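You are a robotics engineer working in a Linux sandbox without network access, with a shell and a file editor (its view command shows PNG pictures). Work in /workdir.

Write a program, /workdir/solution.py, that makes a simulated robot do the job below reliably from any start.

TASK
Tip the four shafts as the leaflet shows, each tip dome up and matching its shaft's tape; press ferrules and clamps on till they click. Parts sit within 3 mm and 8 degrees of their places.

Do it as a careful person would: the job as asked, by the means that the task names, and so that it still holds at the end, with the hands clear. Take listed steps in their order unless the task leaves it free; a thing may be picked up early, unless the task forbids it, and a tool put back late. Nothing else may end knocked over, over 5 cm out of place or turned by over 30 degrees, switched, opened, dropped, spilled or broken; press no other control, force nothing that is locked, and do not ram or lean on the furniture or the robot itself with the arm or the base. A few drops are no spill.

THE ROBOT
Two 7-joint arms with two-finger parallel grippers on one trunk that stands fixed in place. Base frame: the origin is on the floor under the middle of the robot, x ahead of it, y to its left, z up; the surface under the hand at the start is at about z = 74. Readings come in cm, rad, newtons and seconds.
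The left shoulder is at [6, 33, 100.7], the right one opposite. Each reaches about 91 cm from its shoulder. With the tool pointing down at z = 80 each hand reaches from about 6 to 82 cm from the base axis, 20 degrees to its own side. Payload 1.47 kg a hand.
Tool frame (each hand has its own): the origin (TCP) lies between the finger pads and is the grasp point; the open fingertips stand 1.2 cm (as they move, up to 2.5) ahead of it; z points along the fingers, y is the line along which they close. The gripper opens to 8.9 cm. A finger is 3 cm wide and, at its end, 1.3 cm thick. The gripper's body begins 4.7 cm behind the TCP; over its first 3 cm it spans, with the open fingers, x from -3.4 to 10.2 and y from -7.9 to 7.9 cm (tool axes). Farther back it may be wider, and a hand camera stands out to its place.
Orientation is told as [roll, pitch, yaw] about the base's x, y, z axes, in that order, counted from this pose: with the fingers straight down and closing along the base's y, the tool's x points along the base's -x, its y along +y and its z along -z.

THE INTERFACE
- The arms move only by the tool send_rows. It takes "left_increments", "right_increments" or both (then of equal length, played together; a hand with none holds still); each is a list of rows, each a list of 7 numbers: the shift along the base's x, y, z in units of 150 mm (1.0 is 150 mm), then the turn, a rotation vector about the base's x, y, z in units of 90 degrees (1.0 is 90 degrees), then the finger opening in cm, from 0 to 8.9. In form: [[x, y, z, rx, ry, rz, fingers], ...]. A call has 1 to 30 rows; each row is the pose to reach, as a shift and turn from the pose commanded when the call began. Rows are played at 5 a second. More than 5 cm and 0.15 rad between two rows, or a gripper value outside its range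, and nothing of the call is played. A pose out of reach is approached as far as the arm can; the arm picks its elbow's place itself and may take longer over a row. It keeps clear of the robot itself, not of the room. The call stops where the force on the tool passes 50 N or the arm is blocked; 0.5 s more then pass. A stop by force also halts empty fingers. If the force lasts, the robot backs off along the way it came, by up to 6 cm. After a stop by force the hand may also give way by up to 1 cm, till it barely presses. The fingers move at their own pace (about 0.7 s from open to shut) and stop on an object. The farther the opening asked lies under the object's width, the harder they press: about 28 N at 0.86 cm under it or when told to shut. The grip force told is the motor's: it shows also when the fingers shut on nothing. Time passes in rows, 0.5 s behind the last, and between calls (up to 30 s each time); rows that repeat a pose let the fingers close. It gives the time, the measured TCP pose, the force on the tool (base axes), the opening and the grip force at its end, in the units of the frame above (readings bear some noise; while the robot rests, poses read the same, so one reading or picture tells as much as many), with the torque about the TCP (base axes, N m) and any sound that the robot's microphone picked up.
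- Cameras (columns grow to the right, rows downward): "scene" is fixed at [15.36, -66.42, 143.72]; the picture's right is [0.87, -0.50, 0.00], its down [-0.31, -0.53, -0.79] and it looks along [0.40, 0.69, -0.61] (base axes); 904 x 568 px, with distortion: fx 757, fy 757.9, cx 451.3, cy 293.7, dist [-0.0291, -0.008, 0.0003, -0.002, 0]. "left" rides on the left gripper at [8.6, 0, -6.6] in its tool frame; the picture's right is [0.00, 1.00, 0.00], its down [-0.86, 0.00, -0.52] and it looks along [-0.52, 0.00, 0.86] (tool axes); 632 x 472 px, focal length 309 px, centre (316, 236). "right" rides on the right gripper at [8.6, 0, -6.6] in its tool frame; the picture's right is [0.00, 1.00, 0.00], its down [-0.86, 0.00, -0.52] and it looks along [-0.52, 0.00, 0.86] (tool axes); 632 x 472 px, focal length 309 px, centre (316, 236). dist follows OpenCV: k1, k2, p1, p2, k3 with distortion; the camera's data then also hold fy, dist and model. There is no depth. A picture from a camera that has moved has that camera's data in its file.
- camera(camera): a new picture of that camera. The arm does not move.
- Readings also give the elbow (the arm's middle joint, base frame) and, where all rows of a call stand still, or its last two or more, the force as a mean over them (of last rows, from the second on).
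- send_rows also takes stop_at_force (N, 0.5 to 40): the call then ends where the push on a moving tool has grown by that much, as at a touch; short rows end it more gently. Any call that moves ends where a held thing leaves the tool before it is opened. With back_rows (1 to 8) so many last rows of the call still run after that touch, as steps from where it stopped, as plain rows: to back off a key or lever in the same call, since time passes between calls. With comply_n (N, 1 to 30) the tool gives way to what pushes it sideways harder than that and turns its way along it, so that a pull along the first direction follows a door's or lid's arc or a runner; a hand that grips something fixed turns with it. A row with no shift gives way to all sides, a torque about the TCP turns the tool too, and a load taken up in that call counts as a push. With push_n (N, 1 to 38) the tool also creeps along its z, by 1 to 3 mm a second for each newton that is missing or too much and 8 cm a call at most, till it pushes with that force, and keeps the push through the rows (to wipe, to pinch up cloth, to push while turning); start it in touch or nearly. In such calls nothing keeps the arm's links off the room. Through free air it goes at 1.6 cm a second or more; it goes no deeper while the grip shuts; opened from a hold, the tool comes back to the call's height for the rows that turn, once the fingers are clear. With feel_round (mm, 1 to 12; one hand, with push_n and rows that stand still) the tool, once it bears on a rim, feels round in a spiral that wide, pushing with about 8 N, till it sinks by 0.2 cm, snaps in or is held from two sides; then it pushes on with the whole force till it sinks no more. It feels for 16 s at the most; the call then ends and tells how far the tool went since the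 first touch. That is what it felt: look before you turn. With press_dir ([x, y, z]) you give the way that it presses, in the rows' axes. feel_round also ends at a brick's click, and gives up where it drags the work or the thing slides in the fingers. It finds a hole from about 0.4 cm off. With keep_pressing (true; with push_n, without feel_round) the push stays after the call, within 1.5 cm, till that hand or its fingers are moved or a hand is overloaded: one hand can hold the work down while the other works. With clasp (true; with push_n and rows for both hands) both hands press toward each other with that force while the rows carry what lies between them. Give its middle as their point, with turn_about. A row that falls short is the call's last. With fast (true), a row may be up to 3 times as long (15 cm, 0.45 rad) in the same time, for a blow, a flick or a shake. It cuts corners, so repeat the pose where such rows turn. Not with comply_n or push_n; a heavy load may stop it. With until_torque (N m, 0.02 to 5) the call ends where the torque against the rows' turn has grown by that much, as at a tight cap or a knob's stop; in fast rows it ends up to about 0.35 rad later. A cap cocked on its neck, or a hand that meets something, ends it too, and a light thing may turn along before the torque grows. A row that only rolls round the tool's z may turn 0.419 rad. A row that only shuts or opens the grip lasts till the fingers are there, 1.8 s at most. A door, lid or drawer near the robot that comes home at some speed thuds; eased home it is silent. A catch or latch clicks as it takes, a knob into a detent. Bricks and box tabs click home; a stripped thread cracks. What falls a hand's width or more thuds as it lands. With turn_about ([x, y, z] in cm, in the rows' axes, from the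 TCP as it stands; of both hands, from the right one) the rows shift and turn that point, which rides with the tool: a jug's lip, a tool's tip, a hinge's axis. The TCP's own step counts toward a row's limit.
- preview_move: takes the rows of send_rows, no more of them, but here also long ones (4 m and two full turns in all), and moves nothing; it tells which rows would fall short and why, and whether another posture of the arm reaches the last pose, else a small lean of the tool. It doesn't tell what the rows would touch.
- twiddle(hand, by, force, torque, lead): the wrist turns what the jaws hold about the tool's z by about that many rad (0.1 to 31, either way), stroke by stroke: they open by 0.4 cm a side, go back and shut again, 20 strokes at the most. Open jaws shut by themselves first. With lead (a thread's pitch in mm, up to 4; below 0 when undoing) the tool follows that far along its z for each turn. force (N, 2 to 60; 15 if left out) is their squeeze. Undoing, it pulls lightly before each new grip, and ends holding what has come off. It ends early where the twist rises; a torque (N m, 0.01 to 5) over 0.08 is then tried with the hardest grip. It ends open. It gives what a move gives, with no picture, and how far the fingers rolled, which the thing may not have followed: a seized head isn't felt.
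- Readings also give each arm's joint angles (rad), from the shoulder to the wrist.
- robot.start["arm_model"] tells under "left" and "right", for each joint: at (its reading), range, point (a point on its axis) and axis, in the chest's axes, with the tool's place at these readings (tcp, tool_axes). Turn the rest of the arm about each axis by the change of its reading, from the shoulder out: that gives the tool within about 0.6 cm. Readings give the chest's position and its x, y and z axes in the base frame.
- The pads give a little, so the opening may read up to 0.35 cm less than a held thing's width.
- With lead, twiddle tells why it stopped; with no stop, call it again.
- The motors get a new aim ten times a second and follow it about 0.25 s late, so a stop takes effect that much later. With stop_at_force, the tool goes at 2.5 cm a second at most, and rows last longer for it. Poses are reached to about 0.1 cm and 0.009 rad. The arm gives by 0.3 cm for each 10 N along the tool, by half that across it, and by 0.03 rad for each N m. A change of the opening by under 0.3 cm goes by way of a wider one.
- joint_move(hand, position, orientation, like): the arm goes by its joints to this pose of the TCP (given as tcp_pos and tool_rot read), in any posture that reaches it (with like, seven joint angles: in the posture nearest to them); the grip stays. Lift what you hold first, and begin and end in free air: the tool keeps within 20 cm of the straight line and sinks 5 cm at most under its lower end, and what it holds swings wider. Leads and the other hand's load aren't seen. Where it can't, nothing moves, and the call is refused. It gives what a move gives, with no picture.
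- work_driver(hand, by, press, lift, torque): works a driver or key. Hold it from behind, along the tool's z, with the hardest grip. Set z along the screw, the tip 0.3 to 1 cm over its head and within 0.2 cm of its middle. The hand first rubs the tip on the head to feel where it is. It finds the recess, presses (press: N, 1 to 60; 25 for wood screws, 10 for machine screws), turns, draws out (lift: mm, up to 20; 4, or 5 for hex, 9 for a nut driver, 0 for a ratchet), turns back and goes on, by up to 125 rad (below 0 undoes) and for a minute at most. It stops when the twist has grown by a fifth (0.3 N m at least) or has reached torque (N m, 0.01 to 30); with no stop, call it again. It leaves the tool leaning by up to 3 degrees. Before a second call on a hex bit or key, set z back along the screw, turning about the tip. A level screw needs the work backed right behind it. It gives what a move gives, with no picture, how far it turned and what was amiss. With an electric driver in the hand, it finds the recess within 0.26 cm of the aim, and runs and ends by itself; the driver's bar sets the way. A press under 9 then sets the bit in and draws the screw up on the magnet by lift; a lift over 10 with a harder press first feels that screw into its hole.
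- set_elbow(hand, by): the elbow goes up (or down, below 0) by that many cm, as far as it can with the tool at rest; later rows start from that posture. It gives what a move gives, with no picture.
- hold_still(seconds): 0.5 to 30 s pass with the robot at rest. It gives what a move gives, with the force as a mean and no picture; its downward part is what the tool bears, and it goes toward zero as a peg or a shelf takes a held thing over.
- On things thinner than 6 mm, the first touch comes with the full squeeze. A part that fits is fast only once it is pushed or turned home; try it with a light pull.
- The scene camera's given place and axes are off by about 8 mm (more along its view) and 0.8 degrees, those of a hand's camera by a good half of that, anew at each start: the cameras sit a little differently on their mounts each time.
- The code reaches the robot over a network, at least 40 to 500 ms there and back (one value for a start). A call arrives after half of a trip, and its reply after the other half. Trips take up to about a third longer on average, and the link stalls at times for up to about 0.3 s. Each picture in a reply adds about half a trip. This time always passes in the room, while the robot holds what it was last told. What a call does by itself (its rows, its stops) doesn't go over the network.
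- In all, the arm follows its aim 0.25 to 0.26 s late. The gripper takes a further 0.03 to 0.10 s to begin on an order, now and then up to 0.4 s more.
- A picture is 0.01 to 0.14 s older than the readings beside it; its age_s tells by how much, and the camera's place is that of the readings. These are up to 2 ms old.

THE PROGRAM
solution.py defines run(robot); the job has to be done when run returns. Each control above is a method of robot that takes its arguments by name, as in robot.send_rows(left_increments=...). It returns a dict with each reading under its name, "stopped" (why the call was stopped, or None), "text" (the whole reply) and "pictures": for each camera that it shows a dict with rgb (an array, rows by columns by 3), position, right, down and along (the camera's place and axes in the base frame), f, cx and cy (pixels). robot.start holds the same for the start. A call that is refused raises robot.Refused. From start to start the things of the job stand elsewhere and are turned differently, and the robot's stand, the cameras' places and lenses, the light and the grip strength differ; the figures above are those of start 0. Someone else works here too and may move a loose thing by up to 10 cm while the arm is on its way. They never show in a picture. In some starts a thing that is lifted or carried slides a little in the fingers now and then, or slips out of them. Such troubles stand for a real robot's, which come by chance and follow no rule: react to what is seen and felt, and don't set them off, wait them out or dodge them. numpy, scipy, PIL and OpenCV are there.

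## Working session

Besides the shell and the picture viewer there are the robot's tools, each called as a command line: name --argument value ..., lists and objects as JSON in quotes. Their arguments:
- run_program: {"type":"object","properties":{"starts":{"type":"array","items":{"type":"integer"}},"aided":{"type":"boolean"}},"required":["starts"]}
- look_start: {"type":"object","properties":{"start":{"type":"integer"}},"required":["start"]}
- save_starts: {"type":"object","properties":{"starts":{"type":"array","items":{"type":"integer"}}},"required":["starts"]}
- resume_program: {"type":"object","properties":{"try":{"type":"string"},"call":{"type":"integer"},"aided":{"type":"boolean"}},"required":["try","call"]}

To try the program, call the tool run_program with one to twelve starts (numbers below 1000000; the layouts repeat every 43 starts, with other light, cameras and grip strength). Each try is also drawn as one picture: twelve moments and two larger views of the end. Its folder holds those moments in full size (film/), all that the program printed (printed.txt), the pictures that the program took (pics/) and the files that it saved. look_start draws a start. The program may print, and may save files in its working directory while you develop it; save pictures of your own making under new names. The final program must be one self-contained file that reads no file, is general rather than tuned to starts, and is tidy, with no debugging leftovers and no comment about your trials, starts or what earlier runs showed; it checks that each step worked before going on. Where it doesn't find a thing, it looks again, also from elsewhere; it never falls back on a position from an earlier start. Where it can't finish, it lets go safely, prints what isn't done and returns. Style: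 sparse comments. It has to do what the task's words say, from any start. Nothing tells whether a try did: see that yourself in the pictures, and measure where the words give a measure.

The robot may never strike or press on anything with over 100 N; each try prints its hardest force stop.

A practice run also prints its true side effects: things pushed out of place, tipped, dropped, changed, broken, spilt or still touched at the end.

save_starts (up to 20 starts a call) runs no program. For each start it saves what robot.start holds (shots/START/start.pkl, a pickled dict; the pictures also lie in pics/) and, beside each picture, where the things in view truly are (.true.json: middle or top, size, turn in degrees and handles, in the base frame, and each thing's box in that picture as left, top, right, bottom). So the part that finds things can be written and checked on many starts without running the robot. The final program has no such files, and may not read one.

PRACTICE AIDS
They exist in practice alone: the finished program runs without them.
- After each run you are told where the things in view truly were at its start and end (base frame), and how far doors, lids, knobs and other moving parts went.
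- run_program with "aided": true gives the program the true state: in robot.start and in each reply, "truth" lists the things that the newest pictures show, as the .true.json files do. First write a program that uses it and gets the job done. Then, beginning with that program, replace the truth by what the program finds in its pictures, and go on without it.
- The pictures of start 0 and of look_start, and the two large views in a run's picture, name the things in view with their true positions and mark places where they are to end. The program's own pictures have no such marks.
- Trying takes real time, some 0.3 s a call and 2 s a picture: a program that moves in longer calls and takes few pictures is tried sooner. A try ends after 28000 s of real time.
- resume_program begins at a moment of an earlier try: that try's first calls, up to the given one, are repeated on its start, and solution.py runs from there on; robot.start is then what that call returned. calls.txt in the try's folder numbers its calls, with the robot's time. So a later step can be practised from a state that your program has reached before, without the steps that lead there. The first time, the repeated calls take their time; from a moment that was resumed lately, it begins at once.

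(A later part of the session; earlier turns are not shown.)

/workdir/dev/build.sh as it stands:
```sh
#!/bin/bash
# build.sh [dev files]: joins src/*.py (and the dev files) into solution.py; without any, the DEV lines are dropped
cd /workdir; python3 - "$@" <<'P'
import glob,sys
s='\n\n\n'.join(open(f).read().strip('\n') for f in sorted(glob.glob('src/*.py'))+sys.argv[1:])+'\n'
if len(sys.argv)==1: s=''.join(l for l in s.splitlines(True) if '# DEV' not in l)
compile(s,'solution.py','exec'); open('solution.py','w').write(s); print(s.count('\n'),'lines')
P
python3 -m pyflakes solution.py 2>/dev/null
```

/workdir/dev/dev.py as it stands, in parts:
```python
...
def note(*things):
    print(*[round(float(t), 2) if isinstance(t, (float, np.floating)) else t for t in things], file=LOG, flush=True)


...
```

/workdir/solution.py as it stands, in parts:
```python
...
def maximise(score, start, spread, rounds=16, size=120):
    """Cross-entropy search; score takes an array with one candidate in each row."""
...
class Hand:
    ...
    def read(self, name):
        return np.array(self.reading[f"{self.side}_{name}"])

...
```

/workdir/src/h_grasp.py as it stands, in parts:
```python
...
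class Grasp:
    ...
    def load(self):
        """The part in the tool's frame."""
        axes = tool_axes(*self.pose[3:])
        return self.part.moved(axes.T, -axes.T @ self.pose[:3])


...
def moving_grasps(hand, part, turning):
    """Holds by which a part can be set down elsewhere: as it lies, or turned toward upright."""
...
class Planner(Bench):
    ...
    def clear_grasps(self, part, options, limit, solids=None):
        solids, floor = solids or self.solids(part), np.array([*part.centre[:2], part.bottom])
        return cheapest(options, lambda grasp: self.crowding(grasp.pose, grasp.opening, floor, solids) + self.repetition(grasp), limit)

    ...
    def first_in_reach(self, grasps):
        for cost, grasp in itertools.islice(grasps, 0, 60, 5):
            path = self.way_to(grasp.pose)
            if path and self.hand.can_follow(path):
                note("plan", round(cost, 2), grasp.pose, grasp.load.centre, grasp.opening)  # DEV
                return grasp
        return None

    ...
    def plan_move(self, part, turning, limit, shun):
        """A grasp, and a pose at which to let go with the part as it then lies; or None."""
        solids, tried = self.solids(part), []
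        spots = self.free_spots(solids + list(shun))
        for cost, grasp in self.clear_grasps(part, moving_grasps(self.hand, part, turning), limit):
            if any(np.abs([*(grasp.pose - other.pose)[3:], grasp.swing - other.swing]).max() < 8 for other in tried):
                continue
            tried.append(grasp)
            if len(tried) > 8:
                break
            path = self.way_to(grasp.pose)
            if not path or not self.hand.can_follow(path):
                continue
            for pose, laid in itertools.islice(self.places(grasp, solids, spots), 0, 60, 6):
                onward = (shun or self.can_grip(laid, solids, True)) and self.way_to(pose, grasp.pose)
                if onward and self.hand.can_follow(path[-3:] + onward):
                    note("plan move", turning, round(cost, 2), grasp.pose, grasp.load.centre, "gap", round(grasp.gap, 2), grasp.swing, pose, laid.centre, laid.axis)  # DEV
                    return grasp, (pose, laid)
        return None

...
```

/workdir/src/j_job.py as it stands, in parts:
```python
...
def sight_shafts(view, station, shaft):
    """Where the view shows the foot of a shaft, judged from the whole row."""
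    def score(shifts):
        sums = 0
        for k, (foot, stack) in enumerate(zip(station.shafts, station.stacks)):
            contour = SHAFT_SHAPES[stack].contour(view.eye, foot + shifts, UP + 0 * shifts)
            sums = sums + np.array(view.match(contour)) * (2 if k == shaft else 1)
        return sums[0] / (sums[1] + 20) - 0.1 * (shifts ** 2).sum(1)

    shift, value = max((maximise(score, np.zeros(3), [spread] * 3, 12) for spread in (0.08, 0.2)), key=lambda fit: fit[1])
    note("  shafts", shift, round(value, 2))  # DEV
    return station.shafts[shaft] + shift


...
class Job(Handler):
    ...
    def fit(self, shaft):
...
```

```bash
cd /workdir; cat src/g_bench.py; cat src/e_station.py
```

```text
OVERVIEWS = [((30, 12, 114), 0, -5), ((32, 0, 110), 0, 0), ((34, -10, 114), 25, -10)]
# Close views, as the hand's tilt, how far above the picture's middle the part shows, and its distance.
CLOSE_VIEWS = [(20, 11, 14.5), (10, 10, 16.5), (0, 8, 19.5), (-15, 5, 22)]
# How well the pictures bear out a part that is plainly there, and one that barely shows.
SURE = {FERRULE: 0.6, CLAMP: 0.48, TIP: 0.55}
FAINT = {FERRULE: 0.4, CLAMP: 0.35, TIP: 0.4}
LAYER = 6.2


class Bench:
    """What is known of the work place, and how the hands get about it and look at it."""

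    def __init__(self, robot):
        self.hands = [Hand(robot, "right"), Hand(robot, "left")]
        self.hand, self.station = self.hands[0], None
        self.parts, self.clutter, self.searches = [], [], 0
        # Finds that proved to be no parts, finds that are the neighbours', failed grasps, and things that came in the way.
        self.mistakes, self.foreign, self.blocked, self.alarms = [], [], [], []

    def solids(self, without=None):
        return self.station.solids() + [part.solid() for part in self.parts if part is not without]

    def airspace(self):
        """What a hand on its way keeps clear of: the fixed things, and a layer that covers all loose ones."""
        station = self.station
        layers = [Solid(station.point(0, 0), [28, 80, LAYER], station.axes)] + station.yards(7, 7)
        return station.fixed_solids() + station.shaft_solids() + layers + [part.solid() for part in self.perched()]

    def perched(self):
        """The loose parts that sit on a shaft."""
        return [part for part in self.parts if any(self.station.is_on(shaft, part.centre) for shaft in range(4))]

    def hand_points(self, pose, openings=()):
        hand = self.hand
        points = [finger_points(pose, opening)[::3] for opening in (hand.width, *openings)] + [body_points(pose)]
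        if hand.grasp:
            points.append(hand.grasp.load.moved(tool_axes(*pose[3:]), pose[:3]).skin())
        return np.vstack(points)

    def above(self, pose):
        """The pose raised until the hand and its load are over all loose things."""
        return pose + [0, 0, max(self.station.table + LAYER + 0.7 - self.hand_points(pose)[:, 2].min(), 2.0), 0, 0]

    def is_free(self, pose, solids, openings=()):
        return clearance(self.hand_points(pose, openings), solids, 0.6) >= 0.6

    def rise(self, openings=()):
        """Goes straight up until the hand is over everything, also with its fingers at these openings."""
        hand, solids = self.hand, self.airspace()
        height = next((height for height in np.arange(0, 14, 0.5) if self.is_free(hand.pose + [0, 0, height, 0, 0], solids, openings)), 6)
        if height:
            hand.follow([hand.pose + [0, 0, height, 0, 0]], step=1.5, hold=0)

    def open_to(self, width):
        if width != self.hand.width:
            self.rise(np.linspace(self.hand.width, width, 5)[1:])
            self.hand.grip(width)

    def route(self, goal, start=None):
        """The lowest clear path up, across and down to the goal that does not cramp the arm, or None."""
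        hand, solids, hub, options = self.hand, self.airspace(), self.station.point(-11, 0), []
        start = hand.pose if start is None else start
        for rise, by_hub in itertools.product((0, 1, 2, 4, 6, 8, 11, 15, 20), (False, True)):
            level = max(start[2], goal[2]) + rise
            places = [start] + [[*hub, start[3], 0], [*hub, goal[3], 0]] * by_hub + [goal]
            options.append((rise + 7 * by_hub, [np.array([*place[:2], level, *place[3:]]) for place in places]))

        def hindrance(across):
            poses = between(across[0], across, 2, 10)
            if not all(self.is_free(pose, solids) for pose in poses):
                return np.inf
            return 30 * max(0, max(cramp(hand, pose) for pose in poses) - max(cramp(hand, start), cramp(hand, goal), 0.4))

        return next((across + [goal] for _, across in cheapest(options, hindrance)), None)

    def try_travel(self, goal):
        self.hand.trim()
        path = self.route(goal) if strain(self.hand, goal) < REACH else None
        if not path or not self.hand.can_follow(path):
            return False
        self.hand.move(path, hold=2)
        return True

    def travel(self, goal):
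        if not self.try_travel(goal):
            raise OutOfReach("no way to the next place")

    def withdraw(self, hand, level, side):
        """Goes up, and then upright to a place this far to the hand's own side, as far as the arm allows."""
        x, y, z, yaw, tilt = hand.pose
        hand.follow([[x, y, max(z, level - 12), yaw, tilt]], hold=0)
        hand.follow([[42, side * hand.left, max(z, level), hand.pose[3], 0]], hold=0)

    def untwist(self):
        """Brings a twisted arm back to the easy posture; where it finds no way, it tries from elsewhere."""
        for side in (10, 25, -5):
            if self.hand.twisted:
                note("untwist", side, self.hand.read("joint angles"))  # DEV
                self.withdraw(self.hand, 104, side)
                if self.hand.pose[2] > 99:
                    self.hand.untwist()

    def park(self, hand):
        if hand is self.hand and self.station:
            self.untwist()
        self.withdraw(hand, 104 if self.station else 112, max(hand.pose[1] * hand.left, 10))
        hand.move([[30, 48 * hand.left, 112, 60 * hand.left, 0]])

    def use(self, hand):
        if hand is not self.hand:
            self.park(self.hand)
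            self.hand = hand
            hand.grip(OPEN)
        if not hand.ready:
            self.get_ready()

    def overview(self, shift):
        hand, pictures = self.hand, []
        for (x, y, z), yaw, tilt in OVERVIEWS:
            hand.follow([camera_pose(np.array([x, y * hand.left, z]) + shift, yaw * hand.left, tilt)], hold=2)
            pictures.append(hand.picture())
        return pictures

    def find_rack(self):
        hand = self.hand
        for shift in ([0, 0, 0], [6, 0, 0], [0, 8, 2], [0, -8, 2]):
            pictures = self.overview(shift)
            fit_mount(hand, pictures)
            middle, yaw = spot_rack([View(picture, hand) for picture in pictures])
            if middle is not None:
                self.station = Station(middle, yaw)
                return
        raise Trouble("the rack was not found")

    def get_ready(self):
        """Calibrates the hand's camera while it looks the place over."""
        hand = self.hand
        pictures = self.overview([0, 0, 0])
        survey = self.survey_pictures(0)
        fit_mount(hand, pictures + survey)
        views = [View(picture, hand) for picture in survey]
        align(views)
        if not self.station.tapes:
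            self.station.fit_shafts(views)
        self.station.fit_board(views)
        hand.gains = BOARD_COLOUR / self.station.board_colour(views)
        hand.ready = True
        note("ready", hand.side, hand.mount * [1, 1, 1, 57, 57, 57], hand.gains, len(survey), self.station.middle, self.station.board)  # DEV
        self.take_stock(survey)

    def survey_pictures(self, spread):
        hand, station, pictures = self.hand, self.station, []
        self.untwist()
        places = [(u, v) for k, v in enumerate(np.array([-15, -5, 5, 15]) * (1 + 0.35 * spread) * -hand.left) for u in (-18, -2)[::1 - k % 2 * 2]]
        for u, v in places:
            for pull, yaw in itertools.product((0, 4, 8, 12), hand.left * np.array([90, 120, 60, 150, 30, 0])):
                eye = station.point(u + spread, v, 25)
                eye = eye + pull * unit(([6, 33 * hand.left, 0] - eye) * [1, 1, 0])
                toward = turn(yaw)[:, 0] @ (station.point(-10, 0.1 * spread * v) - eye)
                pose = camera_pose(eye, yaw, np.clip(-27 + 0.9 * toward, -45, 10))
                if cramp(hand, pose) < 0.8 and self.is_free(pose, self.airspace()) and self.try_travel(pose):
                    pictures.append(hand.picture())
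                    break
        return pictures

    def survey(self, spread=0):
        self.open_to(OPEN)
        self.take_stock(self.survey_pictures(spread))

    def take_stock(self, pictures):
        """Finds the board, the loose parts and the neighbours' things in the pictures of a survey."""
        station = self.station
        views = [View(picture, self.hand) for picture in pictures]
        points, _ = align(views)
        station.fit_board(views)
        if not station.tapes:
            station.fit_leaflet(views)
            station.read_tapes(views)
        for view in views:
            view.hide_behind(station.blinds())
        wanted, known, self.parts = station.wanted(), self.parts, self.perched()
        for part in self.parts:
            if part.kind in wanted:
                wanted.remove(part.kind)
        found = [fit_part(views, station, kind, seed) for kind in dict.fromkeys(wanted)
                 for seed in find_seeds(views, station, kind, wanted.count(kind) + 4)]
        for part in sorted(found, key=lambda part: -part.score + SURE[part.shape] - 0.08 * among(part, known) + self.doubt(part)):
            taken = station.shaft_solids() + [other.solid() for other in self.parts]
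            if part.kind in wanted and self.is_credible(part) and clearance(part.centre[None], taken) > 0.3:
                self.parts.append(part)
                wanted.remove(part.kind)
        unsure = wanted + [part.kind for part in self.parts if part.score < SURE[part.shape] - 0.03 or station.is_abroad(part.centre)]
        self.foreign += [part for part in found if part.kind not in unsure and station.is_abroad(part.centre)]
        local = station.local(points)
        raised = points[station.is_abroad(points) & (local[:, 2] > 0.5) & (local[:, 2] < 7) & (local[:, 0] < station.leaflet - 1)]
        self.clutter = [point for point in raised if (np.linalg.norm(raised - point, axis=1) < 0.8).sum() > 2]
        note("stock", station.tapes, station.leaflet, station.board, len(self.clutter), "missing", wanted, *[f"\n   {p.kind} {p.centre} {p.lean:.0f} {p.score:.2f}" + "?" * (p not in self.parts) for p in self.parts + [p for p in found if p not in self.parts and p.score > 0.5]])  # DEV

    def doubt(self, part):
        return 0.3 / (1 + self.searches) * self.station.is_abroad(part.centre) + 0.12 * among(part, self.mistakes)

    def is_credible(self, part):
        """Whether a find may be one of the job's parts; in a neighbour's place it must be plain to see, and new there."""
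        if self.station.is_abroad(part.centre):
            return part.score > SURE[part.shape] + 0.03 and part.bottom < self.station.table + 1.5 and not among(part, self.foreign)
        return part.score > FAINT[part.shape]

    def close_view(self, part, taken):
        """A close picture of the part from a side that adds to the views taken, or None."""
        hand, skin = self.hand, part.skin()
        blockers = self.solids(part)[1:]
        blockers += [Solid(point, [0.4] * 3) for point in self.clutter if 1.2 < part.solid().distance(point[None])[0] < 6]
        options = []
        for yaw, (tilt, up, distance) in itertools.product(range(-30, 300, 15), CLOSE_VIEWS):
            yaw, sight = yaw * hand.left, np.radians(CAMERA_PITCH - up)
            toward = tool_axes(yaw, tilt) @ [-np.sin(sight), 0, np.cos(sight)]
            alike = max([toward @ unit(part.centre - view.eye) for view in taken], default=0.6)
            end_on = abs(toward @ part.axis) * (-2 if len(taken) % 2 else 1) * (50 < part.lean < 130)
            travel = abs(yaw - hand.pose[3]) / 600 + max(abs(yaw * hand.left - 100) - 100, 0) / 150
            if alike < 0.99:
                options.append(((distance - 14) / 25 + 3 * max(alike - 0.6, 0) + travel - end_on, (part.centre - distance * toward, yaw, tilt)))

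        def hidden(option):
            pose = camera_pose(*option)
            if strain(hand, pose) > REACH or not self.is_free(pose, self.airspace()):
                return np.inf
            return 2 * np.mean(np.min([solid.hit(option[0], skin - option[0]) for solid in blockers], 0) < 0.96) + 0.5 * cramp(hand, pose) ** 2

        for _, option in itertools.islice(cheapest(options, hidden), 0, 36, 3):
            if self.try_travel(camera_pose(*option)):
                view = hand.look()
                view.hide_behind(self.station.blinds() + [other.solid() for other in self.parts if other is not part])
                return view
        return None

    def inspect(self, part, first=True):
        """Measures the part from close by, following it if it has moved a little; False if it is not there."""
        self.open_to(OPEN)
        views, seen, sure = [], part, SURE[part.shape]
        while len(views) < 5:
            self.untwist()
            view = self.close_view(seen, views)
            if not view:
                break
            views.append(view)
            if len(views) < 3:
                continue
            seeds = [seen.centre] + find_seeds(views, self.station, part.kind, 1, seen.centre, 2.2)
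            fits = [fit_part(views, self.station, part.kind, seed) for seed in seeds]
            seen = refine_part(views, self.station, max(fits, key=lambda fit: fit.score))
            find_top(views, seen, part)
            note("inspect", len(views), seen.kind, seen.centre, seen.axis, round(seen.lean), round(seen.score, 2), seen.known_way, truth_near(seen.centre))  # DEV
            if seen.score < sure - 0.25 or (seen.score > sure - 0.05 and seen.known_way):
                break
        if seen is part:
            raise OutOfReach(f"no way to look at the {part.kind}")
        if not self.is_credible(seen) or not has_its_colour(views, seen):
            return False
        aimed_badly = seen.score < sure and np.linalg.norm(seen.centre - part.centre) > 1.5
        part.centre, part.axis, part.score, part.known_way = seen.centre, seen.axis, seen.score, seen.known_way and not aimed_badly
        return self.inspect(part, False) if first and aimed_badly else True
TABLE = 74.0
SHAFT_OFFSETS = np.array([-10.5, -3.5, 3.5, 10.5])
OWN_WIDTH = 17.3
RACK_HALF = np.array([3.1, 15.0, 1.5])
BOARD_HALF = np.array([7.0, 10.8, 0.5])
RIDGE_AT, RIDGE_HALF = np.array([-5.0, 0.0, 1.35]), np.array([0.6, 10.0, 0.35])
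# A shaft's stack counts its ferrule, tip and clamp; these are the heights of its top.
STACK_TOPS = (7.1, 7.75, 8.55, 9.6)
PEGS = [(np.array([u, v, 1.3]), radius) for u, radius in ((-0.2, 0.33), (4.8, 0.6)) for v in (-8.1, -2.7, 2.7, 8.1)]


def spot_rack(views):
    """The middle and yaw of the rack: four dark tapes in a row on a strip of pale wood."""
    cell = 0.2
    xs, ys = np.arange(25, 85, cell), np.arange(-42, 42, cell)
    ground = np.stack(np.meshgrid(xs, ys, [TABLE + 3.4], indexing="ij"), -1)[:, :, 0]
    seen = np.array([view.sees(ground) for view in views])
    red = np.array([np.log(view.colour(ground)[..., 0] + 0.08) for view in views])
    red = blur(((red * seen).sum(0) / (seen.sum(0) + 1e-3)).astype(np.float32), 1)

    def at(u, v, yaw):
        dx, dy, _ = turn(yaw) @ [u, v, 0] / cell
        return cv2.warpAffine(red, np.float32([[1, 0, -dy], [0, 1, -dx]]), red.shape[::-1], borderMode=cv2.BORDER_REPLICATE)

    best = (0.25, None, None)
    for yaw in np.arange(-30, 31, 1.5):
        wood = np.sort([at(-0.8, v + side, yaw) for v in SHAFT_OFFSETS for side in (-3, -1.8, 1.8, 3)], 0)[2]
        score = wood - np.sort([at(-0.4, v, yaw) for v in SHAFT_OFFSETS], 0)[2:].mean(0)
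        i, j = np.unravel_index(score.argmax(), score.shape)
        if score[i, j] > best[0]:
            best = (score[i, j], np.array([xs[i], ys[j], TABLE]), yaw)
    return best[1:]


def rim_of(half, count):
    """Points round the top of a box, and the steps between them."""
    corners = np.array([[-1, -1, 1], [1, -1, 1], [1, 1, 1], [-1, 1, 1]]) * half
    steps = (np.roll(corners, -1, 0) - corners) / count
    return (corners + steps * (np.arange(count) + 0.5)[:, None, None]).reshape(-1, 3), np.tile(steps, (count, 1))


def placed(points, poses):
    """The points under each of the poses (x, y, z, yaw)."""
    return np.einsum("sij,pj->spi", Rotation.from_euler("z", poses[:, 3:], degrees=True).as_matrix(), points) + poses[:, None, :3]


class Station:
    """The rack with its shafts, the loose board before it and the leaflet behind it."""

    def __init__(self, middle, yaw):
        self.place(np.array([*middle, yaw]))
        self.board = np.array([*self.point(-13.1, 0), yaw])
        self.slid, self.leaflet, self.tapes, self.stacks = np.zeros(3), 8.0, [], [0, 0, 0, 0]

    def place(self, pose):
        self.middle, self.axes, self.table, self.yaw = pose[:3], turn(pose[3]), pose[2], pose[3]
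        self.shafts = placed(np.outer(SHAFT_OFFSETS, [0, 1, 0]), pose[None])[0]

    def fit_shafts(self, views):
        def in_row(poses):
            feet = placed(np.outer(SHAFT_OFFSETS, [0, 1, 0]), poses)
            return shape_score(views, SHAFT, feet.reshape(-1, 3)).reshape(-1, 4).mean(1)

        fits = [maximise(in_row, [*self.middle, self.yaw], [0.25, 0.25, 0.15, 0.7], 12) for _ in range(2)]
        pose, _ = max(fits, key=lambda fit: fit[1])
        if abs(pose[2] - TABLE) < 0.3:
            pose[2] = TABLE
        self.place(pose)
        self.board[2] = self.table

    def needs(self, shaft):
        """The parts that a shaft still lacks, in their order."""
        return ["ferrule", self.tapes[shaft], "clamp"][self.stacks[shaft]:]

    def wanted(self):
        return [kind for shaft in range(4) for kind in self.needs(shaft)]

    def top(self, shaft):
        return self.shafts[shaft] + STACK_TOPS[self.stacks[shaft]] * UP

    def is_on(self, shaft, point):
        return np.linalg.norm((point - self.shafts[shaft])[:2]) < 1.8 and point[2] > self.table + 5.8

    def is_abroad(self, points):
        return np.abs(self.local(points)[..., 1]) > OWN_WIDTH

    def point(self, u, v, height=0.0):
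        return self.middle + self.axes @ [u, v, height]

    def local(self, points):
        return (points - self.middle) @ self.axes

    def on_board(self, point):
        return self.board[:3] + turn(self.board[3]) @ point

    def fit_board(self, views):
        rim, rim_steps = rim_of(BOARD_HALF, 16)
        ridge, ridge_steps = rim_of(RIDGE_HALF, 8)
        rim = rim + [0, 0, BOARD_HALF[2]]
        points, steps = np.vstack([rim, ridge + RIDGE_AT]), np.vstack([rim_steps, ridge_steps])
        outward = unit(np.cross(rim_steps, UP))
        greens = [blur(view.rgb[..., 1], 2) for view in views]

        def contrast(poses):
            total = 0
            for (view, green), gap in itertools.product(zip(views, greens), (0.3, 1.0, 2.0)):
                inside, outside = (view.project(placed(rim + side * gap * outward, poses)) for side in (-1, 1))
                seen = sample(view.clear, inside) * sample(view.clear, outside)
                total = total + (seen * (sample(green, inside) - sample(green, outside))).mean(1)
            return total

        def edges(poses):
            contour = placed(points, poses), placed(steps, poses * [0, 0, 0, 1]), None
            return agreement(views, lambda view: contour)

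        rough, _ = max((maximise(contrast, self.board, [reach, 2 * reach, 0, 4 * reach], 12) for reach in (0.5, 2)), key=lambda fit: fit[1])
        self.board, _ = maximise(edges, rough, [0.15, 0.15, 0, 0.6], 12)

    def fit_leaflet(self, views):
        """How far behind the shafts the white of the leaflet begins."""
        back = np.arange(7, 12, 0.2)
        ground = np.array([[self.point(u, v) for v in range(-14, 15, 2)] for u in back])
        seen = sum(view.sees(ground) for view in views) + 1e-3
        white = sum(view.sees(ground) * sample(view.likeness("ferrule"), view.project(ground)) for view in views) / seen
        self.leaflet = back[np.argmax(np.append((white > 0.5).sum(1)[:-1] >= 3, True))] - 0.4

    def read_tapes(self, views):
        fits = np.zeros((4, 4))
        for (k, foot), view in itertools.product(enumerate(self.shafts), views):
            level = (view.eye - foot) * [1, 1, 0]
            tape = foot + 0.64 * unit(level) + np.outer([3.4, 3.6, 3.8], UP)
            if np.linalg.norm(level) > 0.4 * (view.eye - foot)[2]:
                fits[k] += [(view.sees(tape) * sample(view.likeness(colour), view.project(tape))).sum() for colour in TIP_COLOURS]
        order = max(itertools.permutations(range(4)), key=lambda order: fits[range(4), order].sum())
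        self.tapes = [TIP_COLOURS[k] for k in order]

    def board_colour(self, views):
        spots = np.array([self.on_board([u, v, 1]) for u in np.arange(-3.5, 6, 0.5) for v in np.arange(-9.5, 10, 0.5)])
        return np.median(np.vstack([view.colour(spots)[view.sees(spots) > 0.99] for view in views]), 0)

    def board_solids(self):
        axes = turn(self.board[3])
        return ([Solid(self.on_board([0, 0, BOARD_HALF[2]]), BOARD_HALF, axes), Solid(self.on_board(RIDGE_AT), RIDGE_HALF, axes)]
                + [Solid(self.on_board(at), [radius, radius, 0.3], rounded=True) for at, radius in PEGS])

    def shaft_solids(self):
        return [Solid(foot, [1.1 if stack == 3 else 0.7] * 2 + [STACK_TOPS[stack]], rounded=True) for foot, stack in zip(self.shafts, self.stacks)]

    def solids(self):
        return self.fixed_solids() + self.board_solids() + self.shaft_solids()

    def blinds(self):
        return [Solid(self.point(0, 0, RACK_HALF[2]), RACK_HALF, self.axes)] + self.board_solids()[:2]

    def yards(self, left, right):
        """The neighbours' places on either side, up to these heights."""
        return [Solid(self.point(0, side * (OWN_WIDTH + 30)), [28, 30, height], self.axes) for side, height in ((1, left), (-1, right))]

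    def fixed_solids(self):
        leaning = self.axes @ Rotation.from_euler("y", 30, degrees=True).as_matrix()
        return ([Solid(self.point(0, 0, -5), [60, 80, 5], self.axes), Solid(self.point(0, 0, RACK_HALF[2]), RACK_HALF, self.axes),
                 Solid(self.point(self.leaflet, 0) + leaning @ [5, 0, 15.5], [5, 70, 15.5], leaning)]
                + [Solid(self.point(-3.3, v, 1.5), [0.3, 0.6, 0.6], self.axes) for v in (-13.6, 13.6)])
```

```bash
cd /workdir; python3 - <<'P'
import re
p='src/j_job.py'; s=open(p).read()
s=s.replace('''    shift, value = max((maximise(score, np.zeros(3), [spread] * 3, 12) for spread in (0.08, 0.2)), key=lambda fit: fit[1])
    note("  shafts", shift, round(value, 2))  # DEV''','''    shift, _ = max((maximise(score, np.zeros(3), [spread] * 3, 12) for spread in (0.08, 0.2)), key=lambda fit: fit[1])
    note("  shafts", shift, round(_, 2))  # DEV''')
open(p,'w').write(s)
p='src/h_grasp.py'; s=open(p).read()
s=s.replace('for cost, grasp in itertools.islice(grasps, 0, 60, 5):','for _, grasp in itertools.islice(grasps, 0, 60, 5):').replace('note("plan", round(cost, 2),','note("plan", round(_, 2),')
s=s.replace('for cost, grasp in self.clear_grasps(part, moving_grasps(self.hand, part, turning), limit):','for _, grasp in self.clear_grasps(part, moving_grasps(self.hand, part, turning), limit):').replace('note("plan move", turning, round(cost, 2),','note("plan move", turning, round(_, 2),')
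open(p,'w').write(s)
P
dev/build.sh; cat dev/dev.py; cp solution.py /tmp/sol_v6.py; cp -r src /tmp/src_v6
```

```text
1927 lines
import atexit, pickle, re, time
np.set_printoptions(suppress=True, precision=2, linewidth=250)
LOG = open("log.txt", "w")
KEPT = []


def note(*things):
    print(*[round(float(t), 2) if isinstance(t, (float, np.floating)) else t for t in things], file=LOG, flush=True)


def brief(text):
    return [re.sub(r"; the commanded.*|stopped in|\(\w+ hand\)|the force on the tool changed by as much as was ", "", line)[:150] for line in text.split("\n")
            if line.startswith(("heard", "stopped")) or "went since" in line or "out of reach" in line]


def keep(hand, reply):
    picture = dict(reply["pictures"][hand.side])
    picture.pop("rgb")
    truth = reply.get("truth")
    load = hand.grasp and (hand.grasp.load.kind, hand.grasp.load.centre, hand.grasp.load.axis)
    KEPT.append(dict(side=hand.side, pic=picture, mount=hand.mount.copy(), gains=hand.gains, opening=hand.opening, pose=hand.pose.copy(), load=load,
                     truth=truth["things"] if isinstance(truth, dict) else truth, t=hand.reading["t"]))
    note(f"    [pic {len(KEPT) - 1}]", hand.pose, hand.reading[hand.side + "_joint angles"])
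    with open("kept.pkl", "ab") as file:
        pickle.dump(KEPT[-1], file)


def truth_near(point):
    things = [t for t in KEPT[-1]["truth"] or [] if t["name"].endswith(("cue tip", "ferrule", "tip clamp"))]
    if not things:
        return ""
    t = min(things, key=lambda t: np.linalg.norm(np.array(t["centre"]) - point))
    return f"<{t['name'].split()[0]} {t['centre']} {t['tilt']}>"
```

run_program --starts '[30,31,32,33,34]'

```text
start 30: the program ran to its end; ended at 993 s after 626 calls; force stops 0; side effects: none; picture: runs/029_start30/film.png
truly, at the start (base frame, cm): blue cue tip middle [39.6, 6.6, 75.4], turned -169.0 degrees; brown cue tip middle [41.0, -3.6, 76.1], turned 55.0 degrees; green cue tip middle [29.4, 17.5, 74.4], turned 166.0 degrees; black cue tip middle [26.7, -6.4, 74.4], turned 19.0 degrees; white ferrule middle [37.1, 19.7, 74.9], turned 173.0 degrees; orange tip clamp middle [38.8, -9.5, 76.3], turned 118.0 degrees; white ferrule middle [42.6, -9.2, 74.9], turned -62.0 degrees; orange tip clamp middle [26.9, -2.1, 76.3], turned 60.0 degrees; white ferrule middle [43.7, 19.1, 74.9], turned -13.0 degrees; orange tip clamp middle [44.9, 7.6, 76.3], turned -23.0 degrees; white ferrule middle [37.0, 3.1, 75.9], turned -66.0 degrees; orange tip clamp middle [31.0, -9.5, 76.3], turned 142.0 degrees; brass thumb nut middle [37.3, 24.3, 74.7], turned -90.0 degrees; black rubber wheel middle [45.3, 24.3, 74.5], turned -90.0 degrees; brass thumb nut middle [41.3, 29.5, 74.7], turned -90.0 degrees; black rubber wheel middle [53.3, 24.3, 74.5], turned -90.0 degrees
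truly, at the end (base frame, cm): blue cue tip middle [49.3, 15.5, 82.1], turned 167.0 degrees; brown cue tip middle [49.3, 8.5, 82.1], turned -79.0 degrees; green cue tip middle [49.3, 1.5, 82.1], turned 55.0 degrees; black cue tip middle [49.3, -5.5, 82.1], turned -81.0 degrees; white ferrule middle [49.3, 15.5, 80.8], turned 63.0 degrees; orange tip clamp middle [49.3, 1.5, 81.3], turned -70.0 degrees; white ferrule middle [49.3, -5.5, 80.8], turned -141.0 degrees; orange tip clamp middle [49.3, 8.5, 81.3], turned -120.0 degrees; white ferrule middle [49.3, 8.5, 80.8], turned 177.0 degrees; orange tip clamp middle [49.3, -5.5, 81.3], turned 157.0 degrees; white ferrule middle [49.3, 1.5, 80.8], turned 94.0 degrees; orange tip clamp middle [49.3, 15.5, 81.3], turned 32.0 degrees; black bar inlay middle [32.8, -47.1, 75.3], turned -1.0 degrees; purple diamond inlay middle [32.8, -41.9, 75.3], turned 100.0 degrees; red dot inlay middle [37.3, -44.5, 75.3], turned 82.0 degrees; teal bar inlay middle [37.3, -39.3, 75.3], turned 3.0 degrees
Going on after trouble: the grip missed
All four shafts are tipped and clamped.

start 31: the program ran to its end; ended at 1444 s after 909 calls; force stops 0; side effects: none; picture: runs/029_start31/film.png
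truly, at the start (base frame, cm): blue cue tip middle [43.5, -16.9, 74.4], turned -66.0 degrees; brown cue tip middle [26.9, -0.6, 74.4], turned 79.0 degrees; green cue tip middle [36.8, 6.8, 74.4], turned 19.0 degrees; black cue tip middle [32.8, -8.4, 75.4], turned -94.0 degrees; white ferrule middle [27.9, -6.2, 74.9], turned -52.0 degrees; orange tip clamp middle [28.9, -19.7, 76.3], turned 1.0 degrees; white ferrule middle [40.9, -10.2, 75.9], turned -14.0 degrees; orange tip clamp middle [32.8, 9.5, 76.3], turned -94.0 degrees; white ferrule middle [37.9, -20.6, 74.9], turned -168.0 degrees; orange tip clamp middle [39.9, -18.7, 75.0], turned 180.0 degrees; white ferrule middle [38.6, 0.4, 75.9], turned 66.0 degrees; orange tip clamp middle [44.6, 2.2, 76.3], turned 69.0 degrees; red arrow inlay middle [37.3, -28.5, 75.3], turned -86.0 degrees; black bar inlay middle [32.8, -25.9, 75.3], turned -6.0 degrees; purple diamond inlay middle [32.8, -31.1, 75.3], turned 96.0 degrees; red arrow inlay middle [37.3, -33.7, 75.3], turned -101.0 degrees
truly, at the end (base frame, cm): blue cue tip middle [49.3, 5.5, 82.1], turned -56.0 degrees; brown cue tip middle [49.3, -1.5, 82.1], turned -123.0 degrees; green cue tip middle [49.3, -8.6, 82.1], turned 117.0 degrees; black cue tip middle [49.3, -15.5, 82.1], turned 171.0 degrees; white ferrule middle [49.3, -1.5, 80.8], turned 128.0 degrees; orange tip clamp middle [49.3, -8.5, 81.3], turned 71.0 degrees; white ferrule middle [49.3, -15.5, 80.8], turned 84.0 degrees; orange tip clamp middle [49.3, -1.5, 81.3], turned 85.0 degrees; white ferrule middle [49.3, 5.5, 80.8], turned -77.0 degrees; orange tip clamp middle [49.3, 5.5, 81.3], turned -96.0 degrees; white ferrule middle [49.3, -8.5, 80.8], turned 157.0 degrees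; orange tip clamp middle [49.3, -15.5, 81.3], turned -111.0 degrees; black dot inlay middle [32.8, -46.7, 75.3], turned 87.0 degrees; purple diamond inlay middle [32.8, -51.9, 75.3], turned 100.0 degrees; teal lozenge inlay middle [32.8, -41.5, 75.3], turned -82.0 degrees; teal bar inlay middle [37.3, -49.3, 75.3], turned 3.0 degrees
All four shafts are tipped and clamped.

start 32: the program ran to its end; ended at 1884 s after 971 calls; force stops 0; side effects: none; picture: runs/029_start32/film.png
truly, at the start (base frame, cm): blue cue tip middle [49.7, 4.3, 74.4], turned 98.0 degrees; brown cue tip middle [51.0, -14.1, 75.4], turned -27.0 degrees; green cue tip middle [40.9, -24.9, 74.4], turned 162.0 degrees; black cue tip middle [60.4, 2.4, 74.4], turned 46.0 degrees; white ferrule middle [56.1, 6.2, 74.9], turned 167.0 degrees; orange tip clamp middle [41.8, -4.6, 76.3], turned 137.0 degrees; white ferrule middle [55.7, -25.2, 74.9], turned 27.0 degrees; orange tip clamp middle [51.8, 0.6, 77.3], turned 64.0 degrees; white ferrule middle [51.3, -24.8, 74.9], turned 104.0 degrees; orange tip clamp middle [44.2, 4.3, 76.3], turned 142.0 degrees; white ferrule middle [60.0, -14.0, 74.9], turned -155.0 degrees; orange tip clamp middle [52.7, -19.1, 77.3], turned -54.0 degrees; black bar inlay middle [47.8, -30.9, 75.3], turned -6.0 degrees; brass thumb nut middle [48.3, 14.5, 74.7], turned -90.0 degrees; purple diamond inlay middle [47.8, -36.1, 75.3], turned 96.0 degrees; red arrow inlay middle [52.3, -33.5, 75.3], turned -86.0 degrees
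truly, at the end (base frame, cm): blue cue tip middle [64.3, 0.4, 82.1], turned -34.0 degrees; brown cue tip middle [64.3, -6.5, 82.1], turned 60.0 degrees; green cue tip middle [64.3, -13.5, 82.1], turned -101.0 degrees; white ferrule middle [64.3, -6.5, 80.8], turned -103.0 degrees; orange tip clamp middle [64.3, 0.5, 81.3], turned -12.0 degrees; white ferrule middle [64.3, -13.5, 80.8], turned 117.0 degrees; orange tip clamp middle [64.3, -13.5, 81.3], turned -117.0 degrees; white ferrule middle [64.3, 0.5, 80.8], turned -77.0 degrees; orange tip clamp middle [64.3, -6.5, 81.3], turned -38.0 degrees; white ferrule middle [64.3, -20.5, 80.8], turned 25.0 degrees; orange tip clamp middle [64.3, -20.5, 81.3], turned 125.0 degrees; teal lozenge inlay middle [47.8, -46.5, 75.3], turned -82.0 degrees; black dot inlay middle [47.8, -51.7, 75.3], turned 87.0 degrees; black dot inlay middle [47.8, -41.3, 75.3], turned 86.0 degrees; purple diamond inlay middle [47.8, -56.9, 75.3], turned 100.0 degrees; slotted wheel arm middle [47.9, 43.2, 75.4], turned -95.0 degrees
All four shafts are tipped and clamped.

start 33: the program ran to its end; ended at 1572 s after 901 calls; force stops 0; side effects: none; picture: runs/029_start33/film.png
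truly, at the start (base frame, cm): blue cue tip middle [32.8, -4.8, 75.4], turned -46.0 degrees; brown cue tip middle [28.4, -5.2, 74.4], turned 30.0 degrees; green cue tip middle [37.5, -26.2, 74.4], turned -10.0 degrees; black cue tip middle [36.0, 2.6, 74.4], turned -30.0 degrees; white ferrule middle [43.9, -23.8, 74.9], turned -108.0 degrees; orange tip clamp middle [26.9, -12.9, 76.3], turned -154.0 degrees; white ferrule middle [27.6, -25.9, 74.9], turned -180.0 degrees; orange tip clamp middle [41.1, -1.8, 77.3], turned 142.0 degrees; white ferrule middle [41.7, 5.2, 74.9], turned 142.0 degrees; orange tip clamp middle [29.8, 4.5, 76.3], turned -101.0 degrees; white ferrule middle [44.7, -12.4, 74.6], turned 90.0 degrees; orange tip clamp middle [35.7, -10.6, 77.3], turned 80.0 degrees; black bar inlay middle [32.8, -30.9, 75.3], turned -6.0 degrees; red arrow inlay middle [37.3, -33.5, 75.3], turned -86.0 degrees; purple diamond inlay middle [32.8, -36.1, 75.3], turned 96.0 degrees; red arrow inlay middle [37.3, -38.7, 75.3], turned -101.0 degrees
truly, at the end (base frame, cm): blue cue tip middle [49.3, 0.5, 82.1], turned 134.0 degrees; brown cue tip middle [49.3, -6.6, 82.1], turned -143.0 degrees; green cue tip middle [49.3, -13.5, 82.1], turned 79.0 degrees; black cue tip middle [49.3, -20.5, 82.1], turned 57.0 degrees; white ferrule middle [49.3, -20.5, 80.8], turned -69.0 degrees; orange tip clamp middle [49.3, 0.5, 81.3], turned 22.0 degrees; white ferrule middle [49.3, -6.5, 80.8], turned 90.0 degrees; orange tip clamp middle [49.3, -13.5, 81.3], turned -19.0 degrees; white ferrule middle [49.3, -13.5, 80.8], turned -118.0 degrees; orange tip clamp middle [49.3, -6.5, 81.3], turned 64.0 degrees; white ferrule middle [49.3, 0.5, 80.8], turned -120.0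 degrees; orange tip clamp middle [49.3, -20.5, 81.3], turned -101.0 degrees; teal lozenge inlay middle [32.8, -46.5, 75.3], turned -82.0 degrees; black dot inlay middle [32.8, -51.7, 75.3], turned 87.0 degrees; black dot inlay middle [32.8, -41.3, 75.3], turned 86.0 degrees; teal bar inlay middle [37.3, -49.1, 75.3], turned -10.0 degrees
All four shafts are tipped and clamped.

start 34: the program ran to its end; ended at 1329 s after 795 calls; force stops 0; side effects: none; picture: runs/029_start34/film.png
truly, at the start (base frame, cm): blue cue tip middle [22.9, 8.4, 74.4], turned 28.0 degrees; brown cue tip middle [33.1, 3.6, 75.4], turned 59.0 degrees; green cue tip middle [29.4, 9.6, 75.4], turned 163.0 degrees; black cue tip middle [24.3, 16.5, 74.4], turned -124.0 degrees; white ferrule middle [25.9, 19.9, 74.9], turned -145.0 degrees; orange tip clamp middle [21.7, 1.7, 76.3], turned -146.0 degrees; white ferrule middle [32.2, -4.0, 75.9], turned -5.0 degrees; orange tip clamp middle [37.3, 1.2, 77.3], turned 33.0 degrees; white ferrule middle [34.4, 19.5, 74.9], turned -82.0 degrees; orange tip clamp middle [28.5, -5.1, 77.3], turned -55.0 degrees; white ferrule middle [23.2, -8.4, 74.9], turned -82.0 degrees; orange tip clamp middle [40.3, 21.0, 76.3], turned 83.0 degrees; tipping leaflet middle [67.1, -9.9, 87.3], turned -93.0 degrees; red arrow inlay middle [32.3, -18.5, 75.3], turned -86.0 degrees; finished inlay sample middle [49.8, -31.5, 77.4], turned -90.0 degrees; red arrow inlay middle [32.3, -23.7, 75.3], turned -101.0 degrees
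truly, at the end (base frame, cm): blue cue tip middle [44.3, 15.5, 82.1], turned -150.0 degrees; brown cue tip middle [44.3, 8.5, 82.1], turned -132.0 degrees; green cue tip middle [44.3, 1.5, 82.1], turned -10.0 degrees; black cue tip middle [44.3, -5.5, 82.1], turned 123.0 degrees; white ferrule middle [44.3, 8.5, 80.8], turned -84.0 degrees; orange tip clamp middle [44.3, 15.5, 81.3], turned 23.0 degrees; white ferrule middle [44.3, -5.5, 80.8], turned -165.0 degrees; orange tip clamp middle [44.3, -5.5, 81.3], turned -156.0 degrees; white ferrule middle [44.3, 1.5, 80.8], turned -82.0 degrees; orange tip clamp middle [44.3, 1.5, 81.3], turned 121.0 degrees; white ferrule middle [44.3, 15.5, 80.8], turned -171.0 degrees; orange tip clamp middle [44.3, 8.5, 81.3], turned -55.0 degrees; black bar inlay middle [27.8, -47.1, 75.3], turned -1.0 degrees; red dot inlay middle [32.3, -44.5, 75.3], turned 82.0 degrees; purple diamond inlay middle [27.8, -41.9, 75.3], turned 100.0 degrees; teal bar inlay middle [32.3, -39.3, 75.3], turned 3.0 degrees
Going on after trouble: a move was stopped: out of reach
Going on after trouble: a move was stopped: out of reach
Going on after trouble: a move was stopped: out of reach
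All four shafts are tipped and clamped.
```

View /workdir/runs/029_start32/film.png

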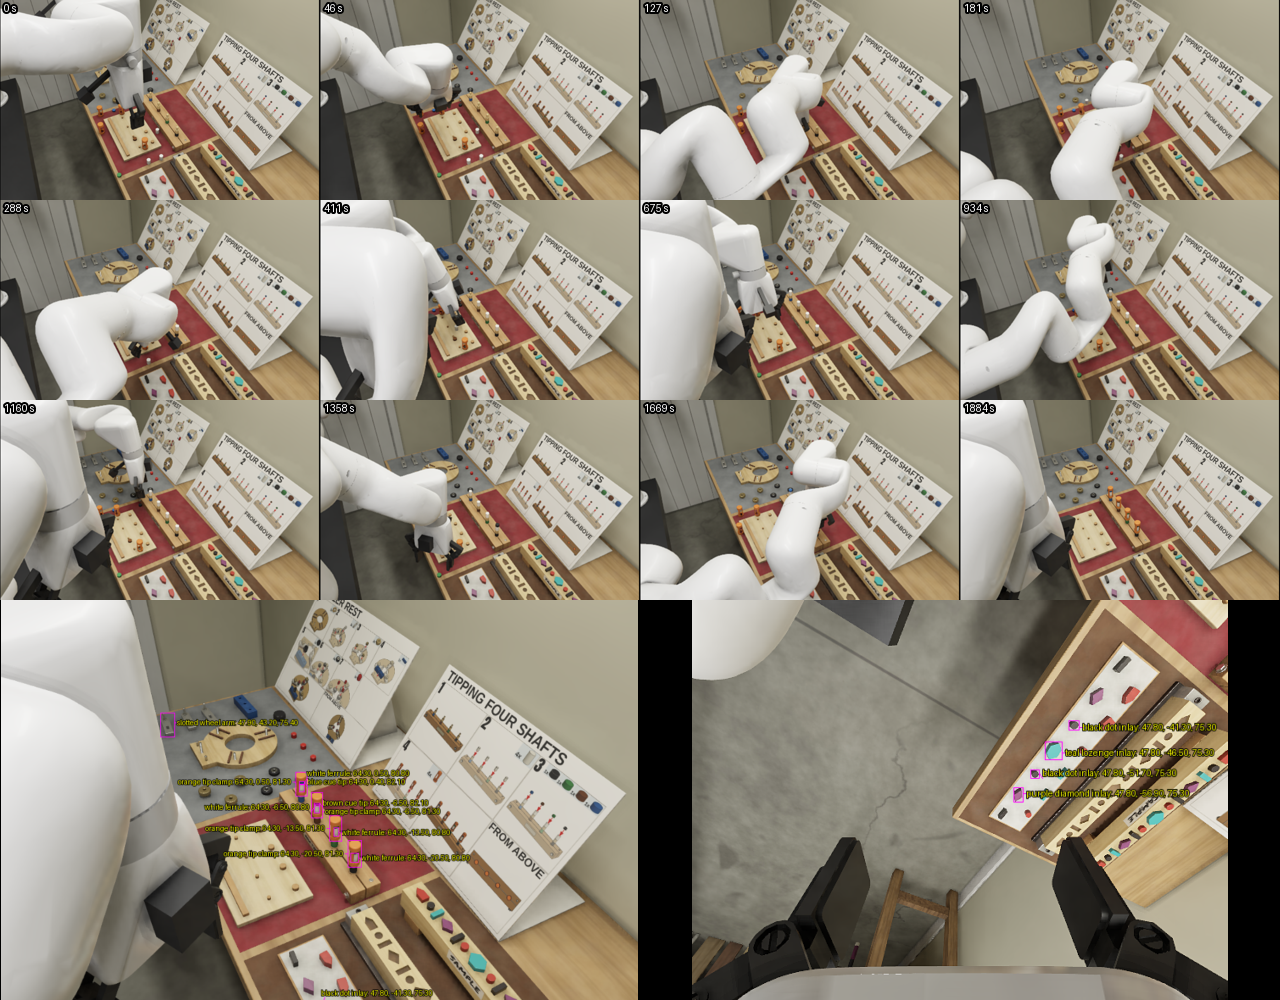

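```bash
cd /workdir; ls runs/029_start32; ls runs/029_start32/pics | tail -8; ls runs/029_start32/film; cat runs/029_start32/pics/$(ls runs/029_start32/pics | grep json | tail -1); tail -5 runs/029_start32/calls.txt | cut -c1-300; cat dev/load.py
```

```text
calls.txt
film
film.png
pics
printed.txt
solution.py
987_left.json
987_left.png
990_left.json
990_left.png
994_left.json
994_left.png
999_left.json
999_left.png
00_0s.png
01_46s.png
02_127s.png
03_181s.png
04_288s.png
05_411s.png
06_675s.png
07_934s.png
08_1160s.png
09_1358s.png
10_1669s.png
11_1884s.png
{"position": [48.3, -8.72, 89.85], "right": [-0.4973, -0.8675, 0.0062], "down": [-0.7377, 0.4265, 0.5233], "along": [-0.4566, 0.2556, -0.8522], "f": 309.0, "cx": 316.0, "cy": 236.0, "age_s": 0.113}967 1876.7 s send_rows
968 1876.8 s camera
969 1878.5 s send_rows
970 1880.5 s send_rows
971 1883.5 s send_rows
import glob,pickle,json,numpy as np,cv2,time,sys
np.set_printoptions(suppress=True,precision=2,linewidth=200)
for f in sorted(glob.glob('/workdir/src/*.py')): exec(compile(open(f).read(),f,'exec'))
class FH:
    def __init__(s,side='right',w=8.9,mount=None,gains=None):
        s.side=side; s.mount=np.zeros(6) if mount is None else mount; s.gains=np.ones(3) if gains is None else gains; s.reading={side+'_width':w}
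def save(im,f='/tmp/a.png'):
    if im.dtype!=np.uint8: im=(np.clip(im,0,1)*255).astype(np.uint8)
    cv2.imwrite(f,im[...,::-1] if im.ndim==3 else im)
def grid(ims,cols):
    ims=list(ims)
    while len(ims)%cols: ims.append(0*ims[0])
    return np.vstack([np.hstack(ims[i:i+cols]) for i in range(0,len(ims),cols)])
def dataset(d):
    D=pickle.load(open(d+'/data.pkl','rb'))
    for e in D['data']: e['pic']['rgb']=cv2.imdecode(e['pic']['rgb'],1); e['pic']['opening']=8.9
    return D
SETS={int(d.split('start')[1]):d for d in sorted(glob.glob('/workdir/runs/009_*')+glob.glob('/workdir/runs/010_*'))}
def true_rack(D):
    O=D['rack'][1]; return np.array([round((O[0]-4.3)/5)*5+4.3,round(O[1]/5)*5,74])
def things(e): return e['truth']['things'] if isinstance(e['truth'],dict) else e['truth']
def prepared(s):
    D=dataset(SETS[s]); O=true_rack(D); h=FH()
    try: h.mount=pickle.load(open(f'/tmp/mm{s}.pkl','rb'))
    except OSError: fit_mount(h,[e['pic'] for e in D['data'][:9]]); pickle.dump(h.mount,open(f'/tmp/mm{s}.pkl','wb'))
    bp=np.array([[u,v,1] for u in np.arange(-16.5,-7,.5) for v in np.arange(-10,10,.5)])+O
    vs=[View(e['pic'],h) for e in D['data'] if e['name']=='survey']
    h.gains=np.array([.73,.66,.52])/np.median(np.vstack([v.colour(bp)[v.sees(bp)>.99] for v in vs]),0)
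    for e in D['data']: e['v']=View(e['pic'],h)
    D['O']=O; D['survey']=[e['v'] for e in D['data'] if e['name']=='survey']; D['over']=[e['v'] for e in D['data'] if e['name']=='over']
    D['cloud']=align(D['survey'])[0]
    T={}
    for e in D['data'][:9]:
        for t in things(e):
            if t['name'].endswith(('cue tip','ferrule','tip clamp')): T[(t['name'],tuple(t['centre']))]=t
    D['parts']=list(T.values())
    for t in D['parts']: t['kind']=t['name'].split()[0] if 'cue' in t['name'] else t['name'].split()[-1]; t['close']=[e['v'] for e in D['data'] if e['name']==('close',t['name'],tuple(t['centre']))]
    return D
def draw(v,shape,c,a=UP,size=200,R=None,label='',extra=()):
    P,T,o=shape.contour(v.eye,np.array([c],float),unit(np.array([a],float))); P,T,o=P[0],T[0],o[0]; ok=np.linalg.norm(T,axis=1)>1e-6
    u=v.project(P[ok]); t=unit(v.project(P[ok]+.01*T[ok])-u); n=t[:,::-1]*[1,-1]*o[ok][:,None]
    m=(u.min(0)+u.max(0))/2; r=R or (u.max(0)-u.min(0)).max()/2*1.35+3; k=size/2/r
    im=cv2.warpAffine((np.clip(v.rgb,0,1)**.8*255).astype(np.uint8),np.array([[k,0,size/2-k*m[0]],[0,k,size/2-k*m[1]]]),(size,size),flags=cv2.INTER_CUBIC)
    for q,d in zip((u-m)*k+size/2,n):
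        cv2.line(im,tuple(np.round(q).astype(int)),tuple(np.round(q+4*d).astype(int)),(0,255,255))
    cv2.putText(im,label,(2,12),0,.42,(255,255,0)); return im
def note(*a): pass
def run_pics(d):
    K=[]; f=open(d+'/kept.pkl','rb')
    while True:
        try: K.append(pickle.load(f))
        except EOFError: break
    files=[x for x in sorted(glob.glob(d+'/pics/*.png'),key=lambda x:int(x.split('/')[-1].split('_')[0])) if not x.split('/')[-1].startswith('000_')]
    assert len(files)>=len(K),(len(files),len(K))
    for k,x in zip(K,files): k['file']=x
    return K
def view_of(k):
    return View(dict(k['pic'],rgb=cv2.imread(k['file'])[...,::-1],opening=k['opening']),FH(mount=k['mount'],gains=k['gains']))
def crop(v,point,r=70,size=300,label='',contours=(),dy=0):
    m=v.project(np.array(point))+[0,dy]; k=size/2/r
    im=cv2.warpAffine((np.clip(v.rgb,0,1)**.7*255).astype(np.uint8),np.array([[k,0,size/2-k*m[0]],[0,k,size/2-k*m[1]]]),(size,size),flags=cv2.INTER_CUBIC)
    for shape,c,a in contours:
        P,T,o=shape.contour(v.eye,np.array([c],float),unit(np.array([a],float))); ok=np.linalg.norm(T[0],axis=1)>1e-6
        for q,s in zip((v.project(P[0][ok])-m)*k+size/2,v.sees(P[0][ok])): cv2.circle(im,tuple(np.round(q).astype(int)),1,(0,255,255) if s>.5 else (255,0,255),-1)
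    cv2.putText(im,label,(2,12),0,.42,(255,255,0)); return im
```

```bash
cd /workdir; cat > dev/verify.py <<'P'
"""verify.py out.png run_dir:x:y ...  -> per start: the last level view and the last window view of each shaft"""
import sys,glob,json,numpy as np,cv2
rows=[]
for arg in sys.argv[2:]:
    d,x,y=arg.split(':'); x,y=float(x),float(y)
    files=sorted([f for f in glob.glob(d+'/pics/*.json') if 'scene' not in f and 'true' not in f],key=lambda f:int(f.split('/')[-1].split('_')[0]))
    cams=[(f,json.load(open(f))) for f in files]
    cells=[[],[]]
    for off in (-10.5,-3.5,3.5,10.5):
        seat=np.array([x,y+off,82.1])
        for k,(lo,hi) in enumerate(((3,13),(18,41))):
            got=None
            for f,c in cams:
                e=np.array(c['position'])-seat; dist=np.linalg.norm(e); el=np.degrees(np.arcsin(e[2]/dist))
                A=np.array([c['right'],c['down'],c['along']]); p=A@-e
                if lo<el<hi and (9<dist<15.3 if k==0 else 14<dist<16.2) and p[2]>0 and abs(p[0]/p[2])<0.08 and abs(p[1]/p[2])<0.75 and (k==0 or -0.25<-c['along'][2]*0+0): got=(f,c,p,dist)
            im=np.zeros((190,190,3),np.uint8)
            if got:
                f,c,p,dist=got; src=cv2.imread(f[:-5]+'.png'); m=c['f']*p[:2]/p[2]+[c['cx'],c['cy']]
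                r=c['f']*(1.5 if k==0 else 2.0)/p[2]; s=95/r
                im=cv2.warpAffine((255*(src/255.)**.7).astype(np.uint8),np.array([[-s,0,95+s*m[0]],[0,-s,95+s*m[1]]]),(190,190),flags=cv2.INTER_CUBIC)
                cv2.putText(im,d.split('start')[1]+' '+f.split('/')[-1][:-5],(2,12),0,.42,(0,255,255))
            cells[k].append(im)
    rows.append(np.hstack(cells[0]+cells[1]))
cv2.imwrite(sys.argv[1],np.vstack(rows))
P
python3 dev/verify.py /tmp/a.png runs/029_start30:49.3:5 runs/029_start31:49.3:-5 runs/029_start32:64.3:-10 runs/029_start33:49.3:-10 runs/029_start34:44.3:5
```

```text
(no output)
```

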